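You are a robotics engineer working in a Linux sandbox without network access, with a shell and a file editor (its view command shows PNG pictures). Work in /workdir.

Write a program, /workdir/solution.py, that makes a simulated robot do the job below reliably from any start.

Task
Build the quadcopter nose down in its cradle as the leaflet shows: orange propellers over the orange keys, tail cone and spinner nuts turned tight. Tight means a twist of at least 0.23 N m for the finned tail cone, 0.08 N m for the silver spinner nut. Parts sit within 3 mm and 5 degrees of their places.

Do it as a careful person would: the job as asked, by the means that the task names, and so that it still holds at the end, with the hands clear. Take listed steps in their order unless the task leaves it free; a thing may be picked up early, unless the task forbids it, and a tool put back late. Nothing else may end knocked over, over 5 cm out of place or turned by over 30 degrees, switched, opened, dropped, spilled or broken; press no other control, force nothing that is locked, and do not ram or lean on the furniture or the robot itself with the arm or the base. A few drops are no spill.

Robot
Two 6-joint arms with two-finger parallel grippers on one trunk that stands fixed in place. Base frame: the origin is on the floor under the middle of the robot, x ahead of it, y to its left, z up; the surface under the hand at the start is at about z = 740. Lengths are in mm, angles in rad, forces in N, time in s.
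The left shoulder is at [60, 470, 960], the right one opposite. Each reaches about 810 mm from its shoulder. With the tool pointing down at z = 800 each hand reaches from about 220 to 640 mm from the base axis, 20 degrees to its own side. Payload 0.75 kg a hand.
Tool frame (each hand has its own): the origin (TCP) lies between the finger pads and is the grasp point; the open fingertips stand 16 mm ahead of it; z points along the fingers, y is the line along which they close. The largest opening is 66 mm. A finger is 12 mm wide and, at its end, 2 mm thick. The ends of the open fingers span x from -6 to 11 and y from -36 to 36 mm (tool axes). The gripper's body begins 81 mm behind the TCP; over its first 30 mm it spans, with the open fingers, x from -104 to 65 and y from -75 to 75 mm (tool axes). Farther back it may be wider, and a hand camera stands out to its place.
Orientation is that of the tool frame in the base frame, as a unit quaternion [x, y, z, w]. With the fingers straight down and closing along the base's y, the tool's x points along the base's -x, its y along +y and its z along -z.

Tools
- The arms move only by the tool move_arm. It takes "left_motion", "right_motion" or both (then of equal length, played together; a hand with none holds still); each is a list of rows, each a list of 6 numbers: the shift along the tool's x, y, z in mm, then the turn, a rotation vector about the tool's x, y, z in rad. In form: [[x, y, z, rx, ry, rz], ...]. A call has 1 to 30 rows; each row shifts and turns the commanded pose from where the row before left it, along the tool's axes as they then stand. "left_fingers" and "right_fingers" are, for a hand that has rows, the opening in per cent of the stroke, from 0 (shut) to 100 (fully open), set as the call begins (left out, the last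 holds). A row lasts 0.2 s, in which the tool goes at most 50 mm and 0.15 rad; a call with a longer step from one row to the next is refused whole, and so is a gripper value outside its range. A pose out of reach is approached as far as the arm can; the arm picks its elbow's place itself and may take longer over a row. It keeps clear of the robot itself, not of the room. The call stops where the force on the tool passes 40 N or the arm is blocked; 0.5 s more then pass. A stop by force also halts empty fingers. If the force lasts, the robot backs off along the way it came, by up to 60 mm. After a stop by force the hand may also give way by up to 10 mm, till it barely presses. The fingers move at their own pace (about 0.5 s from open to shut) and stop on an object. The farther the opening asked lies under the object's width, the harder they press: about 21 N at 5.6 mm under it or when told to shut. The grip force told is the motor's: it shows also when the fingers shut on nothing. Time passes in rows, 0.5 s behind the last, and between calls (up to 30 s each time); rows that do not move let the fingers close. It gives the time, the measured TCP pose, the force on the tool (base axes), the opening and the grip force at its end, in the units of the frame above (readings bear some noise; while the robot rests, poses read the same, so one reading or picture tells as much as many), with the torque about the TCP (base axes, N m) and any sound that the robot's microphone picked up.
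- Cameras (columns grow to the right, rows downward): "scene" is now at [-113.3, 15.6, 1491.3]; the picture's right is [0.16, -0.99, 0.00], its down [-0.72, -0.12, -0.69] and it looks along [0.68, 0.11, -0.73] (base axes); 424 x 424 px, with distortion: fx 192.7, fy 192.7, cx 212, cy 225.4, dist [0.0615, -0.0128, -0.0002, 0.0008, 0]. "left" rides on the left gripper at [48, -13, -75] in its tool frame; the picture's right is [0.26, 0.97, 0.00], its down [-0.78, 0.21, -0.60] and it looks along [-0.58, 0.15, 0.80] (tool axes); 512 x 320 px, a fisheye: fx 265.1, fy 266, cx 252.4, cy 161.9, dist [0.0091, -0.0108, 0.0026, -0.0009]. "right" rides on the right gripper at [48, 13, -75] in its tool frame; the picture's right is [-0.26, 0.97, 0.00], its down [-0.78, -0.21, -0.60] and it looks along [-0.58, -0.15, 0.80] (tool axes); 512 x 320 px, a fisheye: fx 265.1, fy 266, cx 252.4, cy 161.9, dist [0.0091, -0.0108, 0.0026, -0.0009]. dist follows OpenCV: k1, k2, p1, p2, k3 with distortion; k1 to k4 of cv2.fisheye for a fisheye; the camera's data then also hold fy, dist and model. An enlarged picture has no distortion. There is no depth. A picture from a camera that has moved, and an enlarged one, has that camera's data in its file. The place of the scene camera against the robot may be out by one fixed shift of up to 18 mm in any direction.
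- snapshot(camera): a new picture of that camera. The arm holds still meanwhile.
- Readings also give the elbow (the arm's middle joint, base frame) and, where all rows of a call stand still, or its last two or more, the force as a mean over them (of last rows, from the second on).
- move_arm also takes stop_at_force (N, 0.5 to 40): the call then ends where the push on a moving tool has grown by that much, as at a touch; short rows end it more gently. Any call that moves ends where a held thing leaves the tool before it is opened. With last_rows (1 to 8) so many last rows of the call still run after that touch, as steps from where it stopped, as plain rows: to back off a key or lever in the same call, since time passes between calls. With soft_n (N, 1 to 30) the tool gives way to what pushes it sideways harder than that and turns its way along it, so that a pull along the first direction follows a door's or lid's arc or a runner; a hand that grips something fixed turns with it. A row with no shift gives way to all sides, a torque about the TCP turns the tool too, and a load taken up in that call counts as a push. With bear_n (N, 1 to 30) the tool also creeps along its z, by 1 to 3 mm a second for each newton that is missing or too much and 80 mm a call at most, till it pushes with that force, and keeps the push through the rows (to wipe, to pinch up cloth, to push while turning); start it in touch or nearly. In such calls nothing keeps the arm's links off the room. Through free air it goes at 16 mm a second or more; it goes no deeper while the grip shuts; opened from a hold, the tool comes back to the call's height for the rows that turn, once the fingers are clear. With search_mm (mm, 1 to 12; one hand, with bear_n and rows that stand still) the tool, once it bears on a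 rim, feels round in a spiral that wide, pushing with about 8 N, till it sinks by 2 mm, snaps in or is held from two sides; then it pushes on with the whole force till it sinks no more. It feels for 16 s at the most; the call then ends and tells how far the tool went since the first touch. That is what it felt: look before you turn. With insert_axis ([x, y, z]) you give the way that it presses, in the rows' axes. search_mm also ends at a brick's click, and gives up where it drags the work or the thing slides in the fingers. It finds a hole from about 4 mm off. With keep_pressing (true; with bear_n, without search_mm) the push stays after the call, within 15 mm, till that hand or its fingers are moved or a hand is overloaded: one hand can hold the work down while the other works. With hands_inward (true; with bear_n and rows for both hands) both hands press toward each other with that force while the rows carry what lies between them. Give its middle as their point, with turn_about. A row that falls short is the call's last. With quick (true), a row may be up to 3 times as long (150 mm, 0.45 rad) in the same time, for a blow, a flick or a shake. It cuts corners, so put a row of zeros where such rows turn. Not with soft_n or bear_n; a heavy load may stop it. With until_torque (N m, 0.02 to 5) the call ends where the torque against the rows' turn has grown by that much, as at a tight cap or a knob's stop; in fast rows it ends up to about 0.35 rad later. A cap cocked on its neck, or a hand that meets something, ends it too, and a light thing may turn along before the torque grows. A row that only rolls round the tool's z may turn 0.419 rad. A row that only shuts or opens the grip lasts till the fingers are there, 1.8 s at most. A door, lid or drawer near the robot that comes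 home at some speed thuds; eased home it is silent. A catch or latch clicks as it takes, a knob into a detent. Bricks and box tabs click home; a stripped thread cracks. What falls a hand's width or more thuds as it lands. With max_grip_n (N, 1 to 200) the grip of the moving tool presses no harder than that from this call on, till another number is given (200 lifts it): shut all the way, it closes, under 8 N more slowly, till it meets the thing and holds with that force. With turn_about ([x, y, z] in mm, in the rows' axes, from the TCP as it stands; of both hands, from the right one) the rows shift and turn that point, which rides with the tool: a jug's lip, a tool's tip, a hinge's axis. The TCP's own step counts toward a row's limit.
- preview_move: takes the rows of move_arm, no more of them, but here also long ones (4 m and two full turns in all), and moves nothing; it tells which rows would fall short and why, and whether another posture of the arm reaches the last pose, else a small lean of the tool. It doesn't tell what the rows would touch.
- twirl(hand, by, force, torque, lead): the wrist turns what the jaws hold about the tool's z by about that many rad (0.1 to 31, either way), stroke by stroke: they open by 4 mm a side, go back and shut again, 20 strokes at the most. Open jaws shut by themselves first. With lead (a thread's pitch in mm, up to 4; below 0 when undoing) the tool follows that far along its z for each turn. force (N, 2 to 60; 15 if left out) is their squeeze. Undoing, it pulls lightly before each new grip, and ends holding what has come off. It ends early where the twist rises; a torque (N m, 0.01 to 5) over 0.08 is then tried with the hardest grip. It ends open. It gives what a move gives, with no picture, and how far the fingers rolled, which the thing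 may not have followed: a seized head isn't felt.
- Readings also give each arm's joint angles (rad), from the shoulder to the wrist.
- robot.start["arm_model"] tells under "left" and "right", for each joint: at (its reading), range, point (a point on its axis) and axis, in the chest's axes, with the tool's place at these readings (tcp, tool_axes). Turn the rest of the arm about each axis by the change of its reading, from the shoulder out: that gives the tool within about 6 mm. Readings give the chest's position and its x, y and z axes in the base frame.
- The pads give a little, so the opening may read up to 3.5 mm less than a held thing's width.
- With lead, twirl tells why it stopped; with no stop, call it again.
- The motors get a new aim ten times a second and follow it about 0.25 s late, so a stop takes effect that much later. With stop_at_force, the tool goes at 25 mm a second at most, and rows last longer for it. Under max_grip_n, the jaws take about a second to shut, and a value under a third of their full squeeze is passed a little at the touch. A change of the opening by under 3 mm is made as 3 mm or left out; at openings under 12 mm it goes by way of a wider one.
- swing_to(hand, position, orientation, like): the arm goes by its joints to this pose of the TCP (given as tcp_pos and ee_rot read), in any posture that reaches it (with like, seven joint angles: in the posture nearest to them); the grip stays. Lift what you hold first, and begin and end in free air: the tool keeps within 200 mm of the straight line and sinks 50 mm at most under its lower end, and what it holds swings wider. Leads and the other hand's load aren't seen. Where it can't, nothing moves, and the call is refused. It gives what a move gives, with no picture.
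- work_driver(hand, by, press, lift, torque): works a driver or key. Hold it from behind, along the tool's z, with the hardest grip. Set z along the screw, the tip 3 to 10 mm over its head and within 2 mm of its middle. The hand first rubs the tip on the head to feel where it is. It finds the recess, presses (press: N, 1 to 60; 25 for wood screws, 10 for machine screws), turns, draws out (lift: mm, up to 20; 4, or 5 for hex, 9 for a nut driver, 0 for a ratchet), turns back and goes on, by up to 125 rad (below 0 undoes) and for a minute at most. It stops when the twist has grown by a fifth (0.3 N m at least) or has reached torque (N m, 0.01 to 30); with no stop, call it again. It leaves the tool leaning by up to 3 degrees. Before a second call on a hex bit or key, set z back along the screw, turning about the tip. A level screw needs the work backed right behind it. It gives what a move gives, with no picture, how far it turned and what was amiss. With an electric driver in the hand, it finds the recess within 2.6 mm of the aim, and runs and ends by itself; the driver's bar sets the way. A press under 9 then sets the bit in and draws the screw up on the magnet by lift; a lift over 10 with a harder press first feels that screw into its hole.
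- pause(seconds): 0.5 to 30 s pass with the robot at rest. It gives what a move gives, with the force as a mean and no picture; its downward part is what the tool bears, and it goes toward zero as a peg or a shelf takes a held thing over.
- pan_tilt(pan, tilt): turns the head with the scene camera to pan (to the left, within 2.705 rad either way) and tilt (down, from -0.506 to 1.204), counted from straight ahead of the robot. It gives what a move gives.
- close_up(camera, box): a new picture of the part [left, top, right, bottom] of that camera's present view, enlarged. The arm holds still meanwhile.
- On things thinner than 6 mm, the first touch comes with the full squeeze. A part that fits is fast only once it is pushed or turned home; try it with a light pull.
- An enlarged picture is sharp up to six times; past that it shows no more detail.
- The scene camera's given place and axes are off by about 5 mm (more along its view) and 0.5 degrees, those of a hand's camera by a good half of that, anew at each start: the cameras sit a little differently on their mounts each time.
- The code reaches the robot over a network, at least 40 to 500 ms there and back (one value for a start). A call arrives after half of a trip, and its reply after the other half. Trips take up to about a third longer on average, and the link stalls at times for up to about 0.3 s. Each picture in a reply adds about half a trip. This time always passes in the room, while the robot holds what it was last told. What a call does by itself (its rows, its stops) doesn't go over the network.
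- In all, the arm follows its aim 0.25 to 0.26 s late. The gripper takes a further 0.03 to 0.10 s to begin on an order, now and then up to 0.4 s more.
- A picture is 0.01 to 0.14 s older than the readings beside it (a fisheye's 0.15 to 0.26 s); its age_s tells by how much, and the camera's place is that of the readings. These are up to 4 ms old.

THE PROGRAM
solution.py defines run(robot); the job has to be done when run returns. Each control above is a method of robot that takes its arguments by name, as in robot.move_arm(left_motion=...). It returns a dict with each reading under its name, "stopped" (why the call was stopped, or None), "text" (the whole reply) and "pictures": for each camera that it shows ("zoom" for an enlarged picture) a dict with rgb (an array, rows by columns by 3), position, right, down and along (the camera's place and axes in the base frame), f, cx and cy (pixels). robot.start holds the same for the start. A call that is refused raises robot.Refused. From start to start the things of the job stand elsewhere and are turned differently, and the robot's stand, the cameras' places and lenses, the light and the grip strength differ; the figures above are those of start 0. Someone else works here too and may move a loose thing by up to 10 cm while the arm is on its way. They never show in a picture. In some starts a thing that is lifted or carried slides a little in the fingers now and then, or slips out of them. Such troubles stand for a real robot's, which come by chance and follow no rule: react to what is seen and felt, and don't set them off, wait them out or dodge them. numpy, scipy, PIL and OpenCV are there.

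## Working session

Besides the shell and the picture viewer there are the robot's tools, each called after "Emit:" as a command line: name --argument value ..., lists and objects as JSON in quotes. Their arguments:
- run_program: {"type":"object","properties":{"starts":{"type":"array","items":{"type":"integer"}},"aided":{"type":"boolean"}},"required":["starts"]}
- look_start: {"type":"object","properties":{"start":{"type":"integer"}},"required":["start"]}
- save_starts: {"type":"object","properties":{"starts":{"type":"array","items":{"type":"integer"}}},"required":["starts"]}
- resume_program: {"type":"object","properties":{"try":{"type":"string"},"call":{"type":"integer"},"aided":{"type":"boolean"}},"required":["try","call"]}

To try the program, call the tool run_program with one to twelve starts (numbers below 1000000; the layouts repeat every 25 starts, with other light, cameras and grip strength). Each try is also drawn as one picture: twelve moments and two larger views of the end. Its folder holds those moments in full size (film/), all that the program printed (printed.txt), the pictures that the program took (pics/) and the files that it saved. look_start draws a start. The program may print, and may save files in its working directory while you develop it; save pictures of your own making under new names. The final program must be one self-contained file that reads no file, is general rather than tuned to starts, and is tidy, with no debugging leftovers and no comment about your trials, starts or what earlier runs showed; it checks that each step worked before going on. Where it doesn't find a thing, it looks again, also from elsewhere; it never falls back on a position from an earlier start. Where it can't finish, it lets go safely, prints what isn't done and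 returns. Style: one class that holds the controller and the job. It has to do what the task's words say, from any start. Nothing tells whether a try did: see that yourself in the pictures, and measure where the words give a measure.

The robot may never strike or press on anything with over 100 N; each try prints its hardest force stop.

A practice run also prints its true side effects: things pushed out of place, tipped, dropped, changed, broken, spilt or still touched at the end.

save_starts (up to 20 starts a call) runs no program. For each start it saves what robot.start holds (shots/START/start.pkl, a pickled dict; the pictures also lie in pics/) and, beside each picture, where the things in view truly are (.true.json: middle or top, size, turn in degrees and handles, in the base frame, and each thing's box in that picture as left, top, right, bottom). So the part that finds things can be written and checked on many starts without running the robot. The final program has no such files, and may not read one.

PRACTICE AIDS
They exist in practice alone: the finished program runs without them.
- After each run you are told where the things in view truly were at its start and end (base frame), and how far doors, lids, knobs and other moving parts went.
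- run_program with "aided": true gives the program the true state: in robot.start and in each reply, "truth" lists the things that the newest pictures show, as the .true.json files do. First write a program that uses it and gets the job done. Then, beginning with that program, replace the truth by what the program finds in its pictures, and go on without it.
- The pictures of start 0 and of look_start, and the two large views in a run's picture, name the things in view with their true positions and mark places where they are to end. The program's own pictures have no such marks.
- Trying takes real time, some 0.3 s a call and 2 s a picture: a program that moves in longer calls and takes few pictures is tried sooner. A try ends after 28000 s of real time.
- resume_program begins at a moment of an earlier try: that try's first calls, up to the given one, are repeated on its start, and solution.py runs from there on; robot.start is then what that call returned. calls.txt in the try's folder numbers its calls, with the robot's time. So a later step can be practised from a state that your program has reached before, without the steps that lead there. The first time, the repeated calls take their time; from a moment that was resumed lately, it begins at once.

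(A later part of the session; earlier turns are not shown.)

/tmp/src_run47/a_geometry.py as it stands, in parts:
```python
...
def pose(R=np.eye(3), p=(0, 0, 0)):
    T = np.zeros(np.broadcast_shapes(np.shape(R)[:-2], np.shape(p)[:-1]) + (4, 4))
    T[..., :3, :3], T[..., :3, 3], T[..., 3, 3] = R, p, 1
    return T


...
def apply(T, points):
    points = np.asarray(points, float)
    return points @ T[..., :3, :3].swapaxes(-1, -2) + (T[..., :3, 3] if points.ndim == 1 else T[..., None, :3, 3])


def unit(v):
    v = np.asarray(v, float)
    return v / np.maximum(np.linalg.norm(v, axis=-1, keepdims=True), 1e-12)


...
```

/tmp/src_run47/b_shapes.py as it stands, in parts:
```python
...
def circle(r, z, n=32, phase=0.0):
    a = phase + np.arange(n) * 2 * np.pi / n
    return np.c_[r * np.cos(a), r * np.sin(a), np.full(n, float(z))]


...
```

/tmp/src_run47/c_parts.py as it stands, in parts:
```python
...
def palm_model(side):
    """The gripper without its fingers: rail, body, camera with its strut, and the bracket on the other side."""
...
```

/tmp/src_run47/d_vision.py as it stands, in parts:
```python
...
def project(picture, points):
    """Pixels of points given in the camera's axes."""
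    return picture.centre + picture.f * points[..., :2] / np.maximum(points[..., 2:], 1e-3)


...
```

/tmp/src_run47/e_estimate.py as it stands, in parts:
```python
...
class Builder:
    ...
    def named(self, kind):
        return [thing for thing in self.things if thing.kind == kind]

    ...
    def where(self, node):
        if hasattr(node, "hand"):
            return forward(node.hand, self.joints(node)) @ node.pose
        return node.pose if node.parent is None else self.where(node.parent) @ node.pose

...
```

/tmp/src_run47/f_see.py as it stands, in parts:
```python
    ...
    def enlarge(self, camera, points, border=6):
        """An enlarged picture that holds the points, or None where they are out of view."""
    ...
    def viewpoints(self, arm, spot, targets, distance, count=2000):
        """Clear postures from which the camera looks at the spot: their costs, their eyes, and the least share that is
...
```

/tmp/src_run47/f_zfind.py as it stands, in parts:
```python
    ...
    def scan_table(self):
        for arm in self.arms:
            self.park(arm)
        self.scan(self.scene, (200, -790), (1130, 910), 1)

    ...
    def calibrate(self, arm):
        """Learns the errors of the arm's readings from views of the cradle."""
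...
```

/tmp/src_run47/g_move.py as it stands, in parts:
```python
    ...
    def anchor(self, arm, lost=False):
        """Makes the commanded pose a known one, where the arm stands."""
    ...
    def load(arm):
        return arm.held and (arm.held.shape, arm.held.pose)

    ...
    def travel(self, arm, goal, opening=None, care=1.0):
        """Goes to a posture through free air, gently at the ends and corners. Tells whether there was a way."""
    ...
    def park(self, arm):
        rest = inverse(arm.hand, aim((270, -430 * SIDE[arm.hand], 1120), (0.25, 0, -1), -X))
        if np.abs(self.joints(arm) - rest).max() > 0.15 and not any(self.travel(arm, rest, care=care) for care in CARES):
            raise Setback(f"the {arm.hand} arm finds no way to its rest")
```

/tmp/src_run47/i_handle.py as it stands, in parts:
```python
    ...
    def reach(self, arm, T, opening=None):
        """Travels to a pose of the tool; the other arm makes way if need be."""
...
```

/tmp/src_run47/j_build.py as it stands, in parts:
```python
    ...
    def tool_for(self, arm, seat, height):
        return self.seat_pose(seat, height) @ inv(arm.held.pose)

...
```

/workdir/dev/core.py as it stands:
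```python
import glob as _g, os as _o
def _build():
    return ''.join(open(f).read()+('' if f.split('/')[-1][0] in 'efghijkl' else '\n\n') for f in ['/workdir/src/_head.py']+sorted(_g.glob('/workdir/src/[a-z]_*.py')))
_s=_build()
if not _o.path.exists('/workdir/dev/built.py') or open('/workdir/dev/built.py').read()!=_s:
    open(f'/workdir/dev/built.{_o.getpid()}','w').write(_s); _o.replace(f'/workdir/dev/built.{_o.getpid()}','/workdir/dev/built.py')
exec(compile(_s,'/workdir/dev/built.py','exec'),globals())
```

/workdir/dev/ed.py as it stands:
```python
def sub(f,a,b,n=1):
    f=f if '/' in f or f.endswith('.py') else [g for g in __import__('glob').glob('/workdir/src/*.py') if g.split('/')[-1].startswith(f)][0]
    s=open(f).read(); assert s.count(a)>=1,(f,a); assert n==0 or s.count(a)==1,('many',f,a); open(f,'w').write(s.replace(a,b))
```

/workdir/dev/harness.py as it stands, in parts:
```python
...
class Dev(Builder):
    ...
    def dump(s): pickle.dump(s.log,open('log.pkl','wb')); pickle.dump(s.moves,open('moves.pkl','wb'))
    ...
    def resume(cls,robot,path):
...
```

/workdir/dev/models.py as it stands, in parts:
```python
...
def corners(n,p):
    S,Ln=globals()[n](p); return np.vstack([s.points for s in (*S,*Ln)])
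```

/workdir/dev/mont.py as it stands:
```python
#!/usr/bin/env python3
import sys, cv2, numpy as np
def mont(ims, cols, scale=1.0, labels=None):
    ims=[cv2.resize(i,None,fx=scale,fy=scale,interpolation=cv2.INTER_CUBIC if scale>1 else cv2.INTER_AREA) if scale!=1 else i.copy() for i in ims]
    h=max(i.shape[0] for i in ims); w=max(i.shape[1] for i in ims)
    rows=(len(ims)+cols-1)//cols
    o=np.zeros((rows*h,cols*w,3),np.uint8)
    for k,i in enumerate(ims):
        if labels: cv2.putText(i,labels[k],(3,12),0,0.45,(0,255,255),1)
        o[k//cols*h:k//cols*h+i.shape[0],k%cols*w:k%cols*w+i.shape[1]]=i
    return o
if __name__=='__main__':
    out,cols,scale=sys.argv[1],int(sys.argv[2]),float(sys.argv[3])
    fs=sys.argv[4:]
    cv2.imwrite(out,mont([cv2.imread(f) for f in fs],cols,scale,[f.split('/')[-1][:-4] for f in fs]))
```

```bash
cd /workdir; grep -n "def palm_model" -B22 -A22 src/c_parts.py; cd dev; export OPENBLAS_NUM_THREADS=1; cat > t41.py <<'E'
from harness import *
for path,h in zip(sys.argv[1::2],sys.argv[2::2]):
    b=Dev.resume(None,path); arm=[a for a in b.arms if a.held][0]; th=arm.held
    seat=[s for s in b.seats if s.kind==th.kind and not s.done][0]
    T=b.tool_for(arm,seat,float(h))
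    for w in b.named('wing'):
        W=b.where(w); top=w.shape.corners[:,2].max()
        p=apply(inv(T)@W,np.array([[0,0,top],[0,0,14.]]))
        if p[0,2]<-40: print(path,top,p.ravel(),'down in tool',-T[2,:3])
E
python3 t41.py ../runs/047_start20/ck_t2.pkl 38.5 ../runs/047_start20/ck_t3.pkl 41 ../runs/047_start13/ck_t2.pkl 39.4 ../runs/047_start21/ck_t3.pkl 46 ../runs/047_start21/ck_t4.pkl 38.5
```

```text
129-    return [solid(lathe([(r, a), (r, b)]), "black") for r, a, b in
130-            ((flange, 0, thick), (core, thick, top - thick), (flange, top - thick, top))], []
131-
132-
133-def leaflet_model(half=211.8, lean=0.54, frame=203.2, row0=8.0, row1=83.0, row2=160.8, row3=235.6):
134-    """From the middle of its lower edge; it leans back along x."""
135-    def line(*ends):
136-        return outline([(lean * z, y, z) for y, z in ends], -X, closed=False)
137-
138-    board = np.array([(lean * z + back, y, z) for z in (0, 268) for y in (half, -half) for back in (0, 6)])
139-    return ([solid(board, "white"), solid(box((6, 190), half, (0, 6)), None, drawn=False)],
140-            [line((-frame, z), (frame, z)) for z in (row0, row1, row2, row3)]
141-            + [line((frame * k / 2, row1 if k % 2 else row0), (frame * k / 2, row3)) for k in range(-2, 3)])
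142-
143-
144-def finger_model():
145-    """The finger on the tool's +y side, with the gripper shut."""
146-    waist = box((-28, 32), (6.6, 25.5), (-52, -52))
147-    return [solid(np.vstack([box((-1.8, 8), (0, 2.1), (16, 16)), box((-18, 22), (5.1, 21), (-36, -36)), waist]), "black"),
148-            solid(np.vstack([waist, box((-24, 28), (9, 30), (-78, -78))]), "black", drawn=False)], []
149-
150-
151:def palm_model(side):
152-    """The gripper without its fingers: rail, body, camera with its strut, and the bracket on the other side."""
153-    lens = box(9, 9, (-19, -1)) @ (rz(side * 1.83) @ rx(side * -0.64)).T + (48, 13 * side, -75)
154-    blocks = [box((-20, 24), 52, (-106, -76)), box((-24, 28), 76, (-110, -81)), box((-44, 24), 26, (-150, -106)),
155-              box(30, 36, (-215, -150)), lens, box((20, 52), (13 * side - 4, 13 * side + 4), (-96, -84)),
156-              np.vstack([box((-44, -44), 23, (-146, -112)), box((-106, -70), 23, (-142, -102))])]
157-    return [solid(block, "black", drawn=False) for block in blocks], []
158-
159-
160-def stand_model():
161-    """The robot's own deck, with the feet of its arms."""
162-    feet = [lathe([(105, 834), (75, 930)], 8, (*shoulder(hand)[:2], 0)) for hand in HANDS]
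163-    return [solid(block, "black", drawn=False)
164-            for block in (box((20, 195), 620, (830, 835)), box((193, 195), 620, (TABLE, 835)), *feet)], []
165-
166-
167-def link_model(length, radius):
168-    return [solid(lathe([(radius, -radius), (radius, length)], 8), "black", drawn=False)], []
169-
170-
171-@functools.cache
172-def shape_of(model, *details):
173-    return make_shape(*model(*details))
../runs/047_start20/ck_t2.pkl 32.02 [-39.34  -0.31 -88.54 -54.84  -0.31 -79.34] down in tool [-0.87  0.02  0.5 ]
../runs/047_start20/ck_t3.pkl 32.02 [-39.48  -0.5  -88.68 -55.18  -0.59 -79.83] down in tool [-0.87  0.02  0.49]
../runs/047_start13/ck_t2.pkl 32.02 [-42.     2.24 -88.01 -57.23   3.84 -78.51] down in tool [-0.85  0.1   0.52]
../runs/047_start21/ck_t3.pkl 32.02 [-38.17   1.79 -86.1  -54.74   1.5  -79.04] down in tool [-0.92  0.02  0.38]
../runs/047_start21/ck_t4.pkl 32.02 [-38.21   1.06 -86.42 -54.51   0.83 -78.75] down in tool [-0.92  0.01  0.4 ]
```

```bash
cd /workdir; ls runs/047_start20/film runs/047_start21/film; python3 -c "
from PIL import Image
import glob
for f in sorted(glob.glob('runs/047_start20/film/*'))[-4:]: print(f,Image.open(f).size)"; ls dev/*.py | tr '\n' ' '; cat dev/bot.py | head -50
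```

```text
runs/047_start20/film:
00_0s.png
01_57s.png
02_100s.png
03_135s.png
04_176s.png
05_250s.png
06_310s.png
07_441s.png
08_546s.png
09_676s.png
10_923s.png
11_990s.png

runs/047_start21/film:
00_0s.png
01_65s.png
02_129s.png
03_238s.png
04_366s.png
05_562s.png
06_822s.png
07_1013s.png
08_1249s.png
09_1620s.png
10_1992s.png
11_2406s.png
runs/047_start20/film/08_546s.png (640, 400)
runs/047_start20/film/09_676s.png (640, 400)
runs/047_start20/film/10_923s.png (640, 400)
runs/047_start20/film/11_990s.png (640, 400)
dev/bot.py dev/built.py dev/cal1.py dev/cal2.py dev/cal3.py dev/core.py dev/ed.py dev/fits.py dev/harness.py dev/kin.py dev/models.py dev/mont.py dev/shapefit.py dev/show.py dev/strokes.py dev/sv.py dev/t1.py dev/t10.py dev/t11.py dev/t12.py dev/t13.py dev/t14.py dev/t15.py dev/t16.py dev/t17.py dev/t18.py dev/t19.py dev/t2.py dev/t20.py dev/t21.py dev/t22.py dev/t23.py dev/t24.py dev/t25.py dev/t26.py dev/t27.py dev/t28.py dev/t29.py dev/t3.py dev/t30.py dev/t31.py dev/t32.py dev/t33.py dev/t34.py dev/t35.py dev/t36.py dev/t37.py dev/t38.py dev/t39.py dev/t4.py dev/t40.py dev/t41.py dev/t5.py dev/t6.py dev/t7.py dev/t8.py dev/t9.py import numpy as np, pickle, cv2
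from kin import *
class Bot:
    def __init__(s,robot):
        s.r=robot; s.last=robot.start; s.log=[]
        s.cmd={h:s.T(h) for h in SIDE}; s.pic0=robot.start.get('pictures')
        s.fish=dict(f=265.1,fy=266.0,cx=252.4,cy=161.9,dist=np.array([0.0091,-0.0108,0.0026,-0.0009]))
    def T(s,h): return pose(Rot.from_quat(s.last[h+'_ee_rot']).as_matrix(),s.last[h+'_tcp_pos'])
    def q(s,h): return np.array(s.last[h+'_joint angles'])[[0,1,3,4,5,6]]
    def call(s,name,**k):
        r=getattr(s.r,name)(**k)
        if 'time' in r: s.last=r
        if r['stopped']: print('STOP',name,r['stopped'])
        return r
    def rows(s,h,T,v=30,w=0.1):
        A=s.cmd[h]; dp=T[:3,3]-A[:3,3]; dr=rlog(A[:3,:3].T@T[:3,:3])
        n=int(max(1,np.ceil(np.linalg.norm(dp)/v),np.ceil(np.linalg.norm(dr)/w)))
        return [[*((A[:3,:3]@rexp(dr*i/n)).T@dp/n),*(dr/n)] for i in range(n)]
    def go(s,h,T,v=30,w=0.1,fingers=None,**k):
        rows=s.rows(h,T,v,w)
        if fingers is not None: k[h+'_fingers']=fingers
        for i in range(0,len(rows),30):
            r=s.call('move_arm',**{h+'_motion':[list(map(float,x)) for x in rows[i:i+30]]},**k)
            if r['stopped']: s.cmd[h]=s.T(h); return r
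        s.cmd[h]=T.copy(); return r
    def swing(s,h,q):
        T=fk(h,q); r=s.call('swing_to',hand=h,position=T[:3,3].tolist(),orientation=Rot.from_matrix(T[:3,:3]).as_quat().tolist(),like=[*q[:2],0,*q[2:]])
        s.cmd[h]=T; return r
    def keep(s,tag,cam,r):
        p=list(r['pictures'].values())[0]
        s.log.append(dict(tag=tag,cam=cam,pic=p,read={k:v for k,v in s.last.items() if k not in('pictures','text','truth','arm_model')},cmd=dict(s.cmd),truth=r.get('truth')))
        return p
    def snap(s,cam,tag=''): return s.keep(tag,cam,s.r.snapshot(camera=cam))
    def zoom(s,cam,uv,half,tag=''):
        W,H=(424,424) if cam=='scene' else (512,320)
        u=np.clip(uv[0],half,W-half); v=np.clip(uv[1],min(half,H/2),max(H-half,H/2))
        return s.keep(tag,cam,s.r.close_up(camera=cam,box=[int(u-half),int(max(0,v-half)),int(u+half),int(min(H,v+half))]))
    def uv(s,h,P):
        c=inv(s.T(h)@mount(h))@np.r_[P,1]; r=np.hypot(c[0],c[1]); th=np.arctan2(r,c[2])
        return 252.4+265.1*th*c[0]/r,161.9+266*th*c[1]/r
    def save(s): pickle.dump(s.log,open('log.pkl','wb'))
def lookpose(h,P,az,el,d,up=0.0):
    """tool pose whose camera sees P from azimuth az, elevation el, distance d, 'up' rad above the picture's middle"""
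    v=-np.array([np.cos(az)*np.cos(el),np.sin(az)*np.cos(el),np.sin(el)])
    best=None
    for roll in np.radians(np.arange(-180,180,15)):
        C=aim(np.array(P)-v*d,v,[np.sin(az),-np.cos(az),0])@pose(rz(roll)@rx(-up))
        T=C@inv(mount(h))
        for q in ik(h,T):
            low=min((T@np.array([x,y,z,1]))[2] for x,y,z in [(0,36,16),(0,-36,16),(-104,75,-81),(-104,-75,-81),(65,75,-81),(65,-75,-81)])
```

```bash
cd /workdir; sed -n 1,173p src/f_see.py; grep -n "def get_ready" -A32 src/f_zfind.py; grep -n "^def " src/a_geometry.py src/b_shapes.py src/d_vision.py
```

```text
    # ---- seeing

    def bodies(self, arm, q=None, opening=None):
        """The (shape, pose) of the arm's fingers, palm, forearm and upper arm."""
        T, points, axes = chain(arm.hand, self.joints(arm) if q is None else q)
        return [(fingers_shape(round(max(arm.opening if opening is None else opening, 0))), T),
                (shape_of(palm_model, SIDE[arm.hand]), T),
                (shape_of(link_model, 290, 38), aim(points[2], points[3] - points[2], axes[1])),
                (shape_of(link_model, 330, 50), aim(points[1], points[2] - points[1], axes[1]))]

    def screens(self, camera, but=()):
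        """The (shape, pose in the base frame, margin) of all that may hide something from the camera."""
        screens = [(thing.shape, self.where(thing), 0.3) for thing in self.things if thing not in but]
        screens.append((shape_of(stand_model), np.eye(4), 3.0))
        for arm in (arm for arm in self.arms if arm not in but):
            fingers, *rest = self.bodies(arm)
            screens += [(*fingers, 1.2)] + [(*body, 3.0) for body in rest if camera is not arm.camera]
        return screens

    def close_up(self, camera, corner, side):
        corner = np.clip(corner, 0, np.subtract(camera.lens["rgb"].shape[1::-1], side)).astype(int)
        reply = self.robot.close_up(camera=camera.name, box=[*corner.tolist(), *(corner + side).tolist()])
        picture = make_picture(reply["pictures"]["zoom"])
        if camera.parent is not None:
            camera.parent.read = picture.told @ inv(camera.parent.mount)
        return picture

    def enlarge(self, camera, points, border=6):
        """An enlarged picture that holds the points, or None where they are out of view."""
        lens = camera.lens
        size = np.array(lens["rgb"].shape[1::-1])
        pixels = lens_pixels(lens, apply(inv(self.where(camera)), points))
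        low, high = np.maximum(pixels.min(0) - border, 0), np.minimum(pixels.max(0) + border, size)
        if (high - low).min() < 2 * border:
            return None
        side = int(np.clip((high - low).max(), size[0] / 6, size[1]))
        return self.close_up(camera, (low + high - side) / 2, side)

    def visible(self, camera, points, but=()):
        """Which of the points the camera can see."""
        C, lens = self.where(camera), camera.lens
        pixels = lens_pixels(lens, apply(inv(C), points))
        seen = ((pixels > 0) & (pixels < lens["rgb"].shape[1::-1])).all(1)
        for shape, T, _ in self.screens(camera, but):
            seen[seen] = ~hidden(apply(inv(T), points[seen]), apply(inv(T), C[:3, 3]), shape, -0.3)
        return seen

    def look(self, camera, *things, slack=None, least=0.45):
        """Fits each of the things to a new picture of it; the first may have moved by `slack`.

        Tells whether the first was found, or gives None if it could not be in view."""
        found = []
        for thing in things:
            points, fit = apply(self.where(thing), landmarks(thing.shape)), None
            points = points[self.visible(camera, points, [thing])]
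            if len(points) >= 12:
                reach = 2.5 * np.sqrt(np.linalg.eigvalsh(self.doubt(camera, thing, thing.shape.middle))[-1]) + 2
                reach += 0 if slack is None else min(np.sqrt(np.trace(slack[:3, :3])), 12)
                picture = self.enlarge(camera, (points[:, None] + reach * np.r_[np.eye(3), -np.eye(3)]).reshape(-1, 3))
                fit = picture and self.measure(picture, camera, thing, slack, least)
            found.append(fit)
            slack = None
        return found[0]

    def measure(self, picture, camera, thing, slack, least):
        """Fits one thing to the picture and takes the result in. It also tries whether the thing has moved."""
        expected, J = self.relation(camera, thing)
        cov, noise = J @ self.P @ J.T, fit_noise(picture, thing.shape, expected)
        to_camera = inv(self.where(camera))
        screens = [(shape, to_camera @ T, margin) for shape, T, margin in self.screens(camera, [thing])]
        fit = best_fit(picture, thing.shape, expected, cov + noise, screens, self.rng)
        if fit is None or fit.count < 25:
            return None
        if fit.quality < 0.8 and slack is not None:
            moved = best_fit(picture, thing.shape, expected, cov + noise + slack, screens, self.rng)
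            if moved and moved.quality > fit.quality + 0.06 and moved.count > 0.6 * fit.count:
                fit = moved
        self.seen(picture, camera, thing, expected, fit)
        if fit.quality < least:
            return False
        off = gap(expected, fit.pose)
        fit.surprise = off @ np.linalg.solve(cov + noise, off)
        if fit.surprise > 25:
            self.loosen(thing, 4 * np.outer(off, off) + (0 if slack is None else slack))
        self.take_fit(camera, thing, fit.pose, fit, noise)
        if KINDS[thing.kind].flip is not None and not thing.fitted:
            right = (label_test if thing.kind == "pack" else key_test)(picture, thing, fit.pose, screens)
            self.say('   oriented', thing.kind, right)  # DEV
            if right is not None:
                thing.oriented = right
                if not right:
                    self.flip(thing)
        return fit

    def flip(self, thing):
        """Takes a thing whose outline is much the same two ways round to lie the other way."""
        T, block = KINDS[thing.kind].flip, thing.block
        thing.pose, self.P[block] = thing.pose @ T, adjoint(inv(T)) @ self.P[block]
        self.P[:, block] = self.P[:, block] @ adjoint(inv(T)).T
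        self.loosen(thing, spread(1.5, 3))

    def take_fit(self, camera, thing, T, fit, noise):
        soften = np.linalg.inv(np.eye(6) + fit.information @ noise)
        self.absorb(camera, thing, T, soften @ fit.information, soften @ fit.pull)

    def seen(self, *details):   # DEV
        pass   # DEV

    def viewpoints(self, arm, spot, targets, distance, count=2000):
        """Clear postures from which the camera looks at the spot: their costs, their eyes, and the least share that is
        in view of the targets, which are things or sets of points."""
        rays = unit(self.rng.normal(size=(count, 3)) * (1, 1, 0.8))
        rays[:, 2] = -np.abs(rays[:, 2])
        ranges = distance * np.exp(self.rng.uniform(-0.2, 0.9, count))
        right = unit(np.cross(unit(spot - shoulder(arm.hand)) + 0.6 * self.rng.normal(size=(count, 3)) + Z, rays))
        eyes = spot - rays * ranges[:, None]
        cameras = pose(np.stack([right, np.cross(rays, right), rays], 2) @ rx(self.rng.uniform(-0.38, -0.15, count)), eyes)
        q = inverse(arm.hand, cameras @ inv(arm.mount))
        cost = self.strain(arm, q) + 2 * np.abs(np.log(ranges / distance)) + 0.35 * np.abs(q - self.joints(arm)).max(1)
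        i = np.argsort(cost + self.rng.uniform(0, 1, count))[:min(np.isfinite(cost).sum(), 160)]
        margin = self.margin(arm) + 5
        i = i[self.clearance(arm, q[i], self.obstacles(arm), margin, STROKE) >= margin]
        shares = []
        for target in targets:
            points, but = target, [arm]
            if isinstance(target, SimpleNamespace):
                points, but = apply(self.where(target), landmarks(target.shape)), [arm, target]
                for thing in self.things:
                    if thing is not target and thing.fitted:
                        points = points[distances(thing.shape, apply(inv(self.where(thing)), points), 1) > -0.3]
                points = points[np.argsort(np.linalg.norm(points - spot, axis=1))[:60:3]]
            local = apply(inv(cameras[i]), points).reshape(-1, 3)
            pixels = lens_pixels(arm.camera.lens, local)
            seen = ((pixels > 0) & (pixels < arm.camera.lens["rgb"].shape[1::-1])).all(1)
            seen &= ~hidden(apply(arm.mount, local), arm.mount[:3, 3], fingers_shape(round(STROKE)), 2.0)
            sources, sinks = np.tile(points, (len(i), 1)), np.repeat(eyes[i], len(points), 0)
            for shape, T, _ in self.screens(arm.camera, but):
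                seen &= ~hidden(apply(inv(T), sources), apply(inv(T), sinks), shape, -0.3)
            shares.append(seen.reshape(len(i), len(points)).sum(1) / max(len(points), 1))
        return q[i], cost[i], eyes[i], np.min(shares, axis=0)

    def watch(self, arms, spot, targets, distance, unlike=(), dip=0.55):
        """Brings a camera to see the targets at the spot, along a ray unlike the given ones. Gives its arm, or None."""
        choices = []
        for arm in arms:
            q, cost, eyes, shares = self.viewpoints(arm, spot, targets, distance)
            rays = unit(spot - eyes)
            cost += 1.5 * np.abs(rays[:, 2] + dip) - 2.5 * np.log(shares + 0.01)
            for ray in unlike:
                cost += 3 * (rays @ ray) ** 4
            choices += [(cost[i], arm, q[i]) for i in np.argsort(cost)[:3] if shares[i] > 0.2]
        for _, arm, q in sorted(choices, key=lambda choice: choice[0]):
            if self.travel(arm, q, STROKE):
                return arm
        return None

    def inspect(self, thing, arms, base=None, within=1.0, point=None, slack=None, dip=0.55):
        """Looks at the thing from ever new sides, till a point of it is known that well, on its own or against
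        `base`, and a view has borne out those before. Tells whether it was found; None if it never was in view."""
        point = thing.shape.middle if point is None else point
        things, rays, fits = [thing] + [base] * (base in self.things), [], []
        while len(rays) < 4 and fits.count(False) < 2:
            spot = apply(self.where(thing), point)
            arm = self.watch(arms, spot, things, 105 + min(thing.shape.radius, 70), rays, dip)
            if arm is None:
                break
            rays.append(unit(spot - self.where(arm.camera)[:3, 3]))
            fits.append(fit := self.look(arm.camera, *things, slack=slack))
            if (fit and fit.surprise < 14 and fit.quality > 0.6 and thing.oriented
                    and np.linalg.eigvalsh(self.doubt(base or arm, thing, point))[-1] < within ** 2):
                break
        return any(fits) if any(fits) or False in fits else None

242:    def get_ready(self):
243-        for arm in self.arms:
244-            self.anchor(arm, lost=True)
245-        self.scan_table()
246-        for _ in range(3):
247-            if any(map(self.missing, ("cradle", "leaflet", "rack", "tray"))):
248-                self.turn_head()
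249-                self.scan_table()
250-        if self.cradle is None:
251-            raise Setback("the cradle is not found")
252-        for arm in self.arms:
253-            self.calibrate(arm)
254-        self.cradle.fitted = True
255-        self.take_stock()
256-        for thing in self.lying():
257-            if "propeller" in thing.kind and thing.pose[2, 3] > TABLE + 12:
258-                self.add_thing("post", pose(p=thing.pose[:3, 3]), spread(1, 0.1))
src/a_geometry.py:6:def about(axis, angle):
src/a_geometry.py:20:def pose(R=np.eye(3), p=(0, 0, 0)):
src/a_geometry.py:26:def shift(x, y, z):
src/a_geometry.py:30:def inv(T):
src/a_geometry.py:35:def apply(T, points):
src/a_geometry.py:40:def unit(v):
src/a_geometry.py:45:def wrap(a, period=2 * np.pi):
src/a_geometry.py:49:def skew(v):
src/a_geometry.py:53:def rexp(v):
src/a_geometry.py:57:def rlog(R):
src/a_geometry.py:65:def step(v):
src/a_geometry.py:70:def gap(A, B):
src/a_geometry.py:76:def stride(v):
src/a_geometry.py:81:def adjoint(T):
src/a_geometry.py:90:def aim(p, z, x_hint):
src/a_geometry.py:97:def eased(rows):
src/a_geometry.py:104:def spread(mm, degrees):
src/a_geometry.py:120:def shoulder(hand):
src/a_geometry.py:124:def chain(hand, q):
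src/a_geometry.py:139:def forward(hand, q):
src/a_geometry.py:143:def jacobian(hand, q, point):
src/a_geometry.py:149:def inverse(hand, T):
src/a_geometry.py:163:def weight_torques(hand, q):
src/b_shapes.py:3:def box(x, y, z):
src/b_shapes.py:9:def circle(r, z, n=32, phase=0.0):
src/b_shapes.py:14:def lathe(profile, n=32, at=(0, 0, 0)):
src/b_shapes.py:18:def turned(points, angle):
src/b_shapes.py:22:def mirrored(points, *axes):
src/b_shapes.py:30:def solid(points, colour, crease=35, drawn=True):
src/b_shapes.py:35:def outline(points, normal, colour=None, closed=True):
src/b_shapes.py:41:def patch(corner, side, other_side, colour):
src/b_shapes.py:47:def round_about(items, count):
src/b_shapes.py:53:def make_shape(solids, lines=(), pitch=1.0):
src/b_shapes.py:100:def hidden(points, eye, shape, margin):
src/b_shapes.py:123:def landmarks(shape):
src/b_shapes.py:134:def skin(shape):
src/b_shapes.py:153:def distances(shape, points, reach):
src/b_shapes.py:168:def gather(bodies):
src/b_shapes.py:174:def room(shape, poses, obstacles, enough):
src/d_vision.py:6:def told_pose(data):
src/d_vision.py:12:def lens_pixels(lens, points):
src/d_vision.py:22:def make_picture(data):
src/d_vision.py:34:def project(picture, points):
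src/d_vision.py:39:def ridges(picture):
src/d_vision.py:56:def edge_maps(picture, level):
src/d_vision.py:72:def edge_score(picture, level, pixels, bins):
src/d_vision.py:80:def visible_edges(picture, shape, T, others=(), count=400, border=3):
src/d_vision.py:115:def pixel_slopes(picture, T, points):
src/d_vision.py:122:def edge_peaks(picture, edges, reach):
src/d_vision.py:138:def match_peaks(offsets, strengths, expected, width):
src/d_vision.py:146:def search_pose(picture, shape, T, cov, others, rng, draws=1500):
src/d_vision.py:172:def fit_pose(picture, shape, prior, cov, others=(), start=None):
src/d_vision.py:198:def best_fit(picture, shape, prior, cov, others, rng):
src/d_vision.py:213:def fit_noise(picture, shape, T):
src/d_vision.py:224:def colours_at(picture, points, others):
src/d_vision.py:232:def key_test(picture, thing, T, others):
src/d_vision.py:241:def label_test(picture, thing, T, others):
src/d_vision.py:255:def top_view(tiles, C, low, high, zoom):
src/d_vision.py:278:def sweep(picture, shape, rest, turns, spots, level, swivel):
src/d_vision.py:302:def silhouette(picture, shape, T, thinnest=0):
src/d_vision.py:312:def grown(mask, by):
src/d_vision.py:316:def explain(picture, shape, T):
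src/d_vision.py:326:def tints(picture):
```

```bash
cd /workdir; python3 - <<'E'
import sys; sys.path.insert(0,'dev')
from ed import sub
sub('k_',"running += [twist] * (left > 2.5)","running += [twist] if left > 2.5 else []")
E
cat > solution.py <<'E'
import sys; sys.path.insert(0,'/workdir/dev')
from harness import *
@guarded
def run(robot,box):
    b=Dev(robot); box.append(b)
    for arm in b.arms: b.anchor(arm,lost=True)
    b.scan_table()
    for arm in b.arms: b.calibrate(arm)
    L,R=b.arms; out=[]
    b.park(L)
    p=np.array([330,20,1130.]); ray=unit(p+(0,-100,0)-b.where(b.scene)[:3,3])
    z=unit(np.cross(np.cross(ray,np.array([0.3,1,0])),ray))
    def keep(cam,tag):
        pts=apply(b.where(R),box_((-110,70),80,(-170,20)))
        pic=b.enlarge(cam,pts)
        if pic: out.append(dict(tag=tag,rgb=pic.rgb,f=pic.f,centre=pic.centre,T=inv(b.where(cam))@b.where(R),opening=R.opening))
    for roll in (0,90,180,270,45,135):
        T=aim(p,z,ray)@pose(rz(np.radians(roll)))
        try: b.reach(R,T,29)
        except Setback as e: print(roll,e); continue
        keep(b.scene,f'scene{roll}')
    T=aim((380,-60,1050),(0.2,1,0),Z); b.reach(R,T,29)
    for k,(d,far) in enumerate([((0,0,1),250),((-.5,0,1),250),((-.5,.6,.7),250),((-.2,1,.3),250),((-.2,-1,.5),250),((-1,0,.7),250)]):
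        spot=apply(b.where(R),(-30,0,-95)); v=b.where(R)[:3,:3]@unit(np.array(d,float))
        q,cost,eyes,sh=b.viewpoints(L,spot,[spot+np.random.default_rng(0).normal(size=(20,3))*5+v*60],190,6000)
        if not len(q): continue
        i=(cost*.05-unit(eyes-spot)@v*3-sh).argmin()
        if b.travel(L,q[i],STROKE): keep(L.camera,f'left{k}')
    pickle.dump(out,open('hand.pkl','wb'))
import harness; box_=harness.box
E
```

```text
(no output)
```

Emit:
run_program --starts '[3]' --aided true

```text
start 3: the program ran to its end; ended at 152 s after 66 calls; force stops 0; side effects: none; picture: runs/048_start3/film.png
truly, at the start (base frame, mm): keyed fuselage middle [566.0, -198.0, 832.0], turned -89.0 degrees; green slim pack middle [487.0, -476.0, 770.0], turned 175.0 degrees; round controller middle [312.0, -363.0, 757.0], turned 75.0 degrees; motor wing middle [356.0, 328.0, 777.0], turned -174.0 degrees; orange propeller middle [436.0, -199.0, 761.0], turned -69.0 degrees; motor wing middle [335.0, 9.0, 775.0], turned -95.0 degrees; white propeller middle [437.0, -306.0, 761.0], turned -69.0 degrees; motor wing middle [546.0, 124.0, 775.0], turned 79.0 degrees; orange propeller middle [486.0, -198.0, 761.0], turned -69.0 degrees; motor wing middle [403.0, 152.0, 775.0], turned 15.0 degrees; white propeller middle [487.0, -305.0, 761.0], turned -69.0 degrees; finned tail cone middle [629.0, -324.0, 779.0], turned -118.0 degrees; silver spinner nut middle [417.0, 90.0, 749.0], turned 42.0 degrees; silver spinner nut middle [346.0, -113.0, 749.0], turned 167.0 degrees; silver spinner nut middle [335.0, -160.0, 755.0], turned 102.0 degrees; craft parts holder middle [466.0, -274.0, 752.0], turned -89.0 degrees
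truly, at the end (base frame, mm): keyed fuselage middle [566.0, -198.0, 832.0], turned -89.0 degrees; green slim pack middle [487.0, -476.0, 770.0], turned 175.0 degrees; round controller middle [312.0, -363.0, 757.0], turned 75.0 degrees; motor wing middle [356.0, 328.0, 777.0], turned -174.0 degrees; orange propeller middle [436.0, -199.0, 761.0], turned -69.0 degrees; motor wing middle [335.0, 9.0, 775.0], turned -95.0 degrees; white propeller middle [437.0, -306.0, 761.0], turned -69.0 degrees; motor wing middle [546.0, 124.0, 775.0], turned 79.0 degrees; motor wing middle [403.0, 152.0, 775.0], turned 15.0 degrees; white propeller middle [487.0, -305.0, 761.0], turned -69.0 degrees; finned tail cone middle [629.0, -324.0, 779.0], turned -118.0 degrees; silver spinner nut middle [417.0, 90.0, 749.0], turned 42.0 degrees; silver spinner nut middle [346.0, -113.0, 749.0], turned 167.0 degrees; silver spinner nut middle [516.0, -367.0, 755.0], turned 8.0 degrees; silver spinner nut middle [335.0, -160.0, 755.0], turned 102.0 degrees; craft parts holder middle [466.0, -274.0, 752.0], turned -89.0 degrees
```

```bash
cd /workdir/dev; export OPENBLAS_NUM_THREADS=1; cat > t42.py <<'E'
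from harness import *
from mont import mont
from scipy.spatial import ConvexHull
D=pickle.load(open('../runs/048_start3/hand.pkl','rb')); ims=[]
for d in D:
    if sys.argv[3:] and d['tag'] not in sys.argv[3:]: continue
    im=np.ascontiguousarray((255*(d['rgb'][...,::-1].clip(0,255)/255.)**.55).astype(np.uint8)); k=900/im.shape[0]; im=cv2.resize(im,None,fx=k,fy=k)
    pic=SimpleNamespace(f=d['f'],centre=d['centre'])
    pr=lambda P:(project(pic,apply(d['T'],P))+.5)*k
    sols=palm_model(SIDE['right'])[0]
    for s in sols:
        P=s.points if hasattr(s,'points') else s[0]
        uv=pr(P); cv2.polylines(im,[uv[ConvexHull(uv).vertices].astype(np.int32)],True,(0,255,0),1)
    for P,c in (([-39,0,-88],(0,0,255)),([0,0,0],(255,0,0))):
        cv2.circle(im,tuple(pr(np.array([P],float))[0].astype(int)),5,c,-1)
    cv2.putText(im,d['tag'],(5,30),0,1,(0,255,255),2); ims.append(im)
print([d['tag'] for d in D])
cv2.imwrite('../v/a.png',mont(ims,int(sys.argv[1]),float(sys.argv[2])))
E
sed -n 30,34p ../src/b_shapes.py; python3 t42.py 4 0.45
```

```text
def solid(points, colour, crease=35, drawn=True):
    """The convex hull of the points. Edges that bend by over `crease` degrees show from any side."""
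    return SimpleNamespace(points=np.asarray(points, float), colour=colour, crease=crease, drawn=drawn)


['scene0', 'scene90', 'scene180', 'scene270', 'scene45', 'scene135', 'left0', 'left1', 'left2', 'left3', 'left4', 'left5']
```

View /workdir/v/a.png

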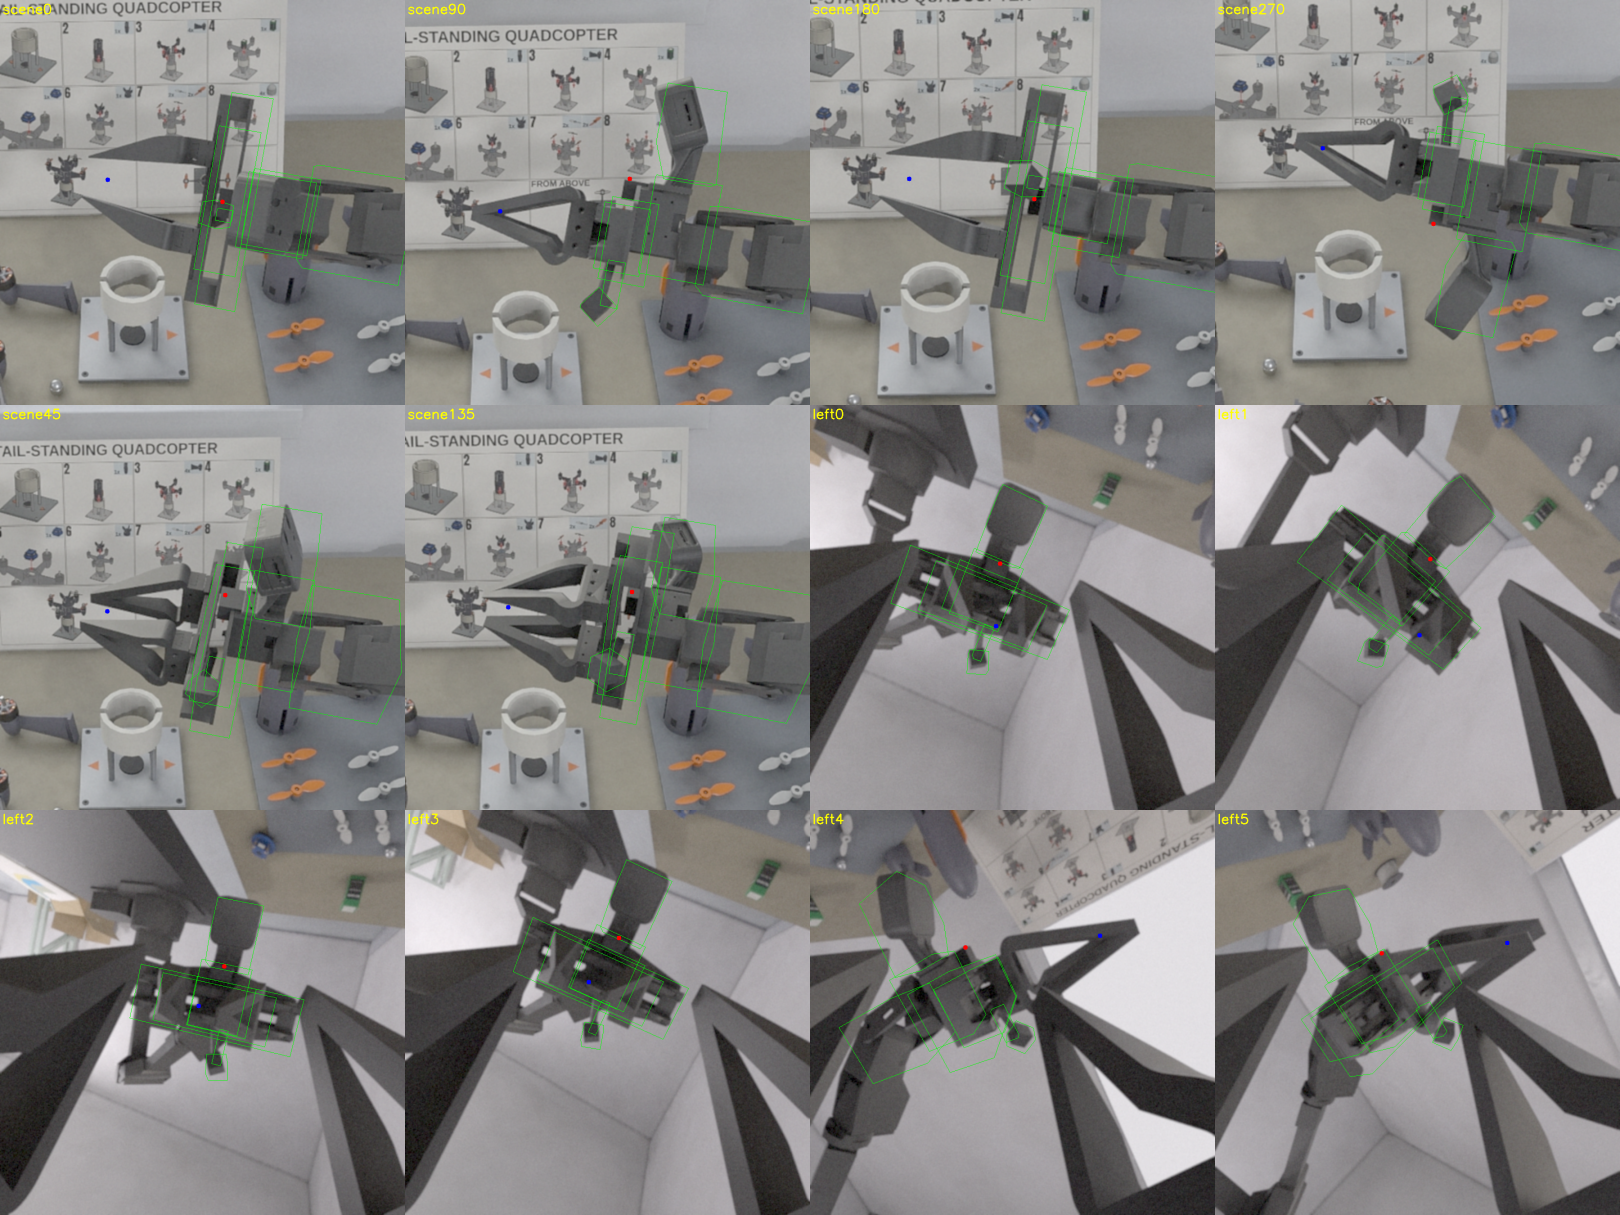

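```bash
cd /workdir/dev; export OPENBLAS_NUM_THREADS=1; cat > t43.py <<'E'
from harness import *
from mont import mont
D={d['tag']:d for d in pickle.load(open('../runs/048_start3/hand.pkl','rb'))}; ims=[]
def ortho(d,origin,u,v,ur,vr,k=4):
    pic=SimpleNamespace(f=d['f'],centre=d['centre'])
    U,V=np.meshgrid(np.arange(*ur,1/k),np.arange(*vr,1/k)); P=np.array(origin)+U[...,None]*u+V[...,None]*v
    uv=project(pic,apply(d['T'],P.reshape(-1,3))).reshape(*U.shape,2).astype(np.float32)
    im=cv2.remap(np.ascontiguousarray((255*(d['rgb'][...,::-1].clip(0,255)/255.)**.5).astype(np.uint8)),uv[...,0],uv[...,1],cv2.INTER_CUBIC)
    for a in range(int(np.ceil(ur[0]/20)*20),ur[1],20):
        x=int((a-ur[0])*k); im[::4,x]=(0,255,255); cv2.putText(im,str(a),(x+2,14),0,.45,(0,0,255),1)
    for a in range(int(np.ceil(vr[0]/20)*20),vr[1],20):
        y=int((a-vr[0])*k); im[y,::4]=(0,255,255); cv2.putText(im,str(a),(2,y-2),0,.45,(0,0,255),1)
    return im
for tag in ('scene90','scene270'): ims.append(ortho(D[tag],(0,0,0),Z,X,(-170,30),(-115,70)))
ims.append(ortho(D['scene0'],(-39,0,0),Z,Y,(-170,30),(-92,93)))
ims.append(ortho(D['left4'],(0,0,0),Z,X,(-170,30),(-115,70)))
cv2.imwrite('../v/a.png',mont(ims,2,1))
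E
python3 t43.py
```

```text
(no output)
```

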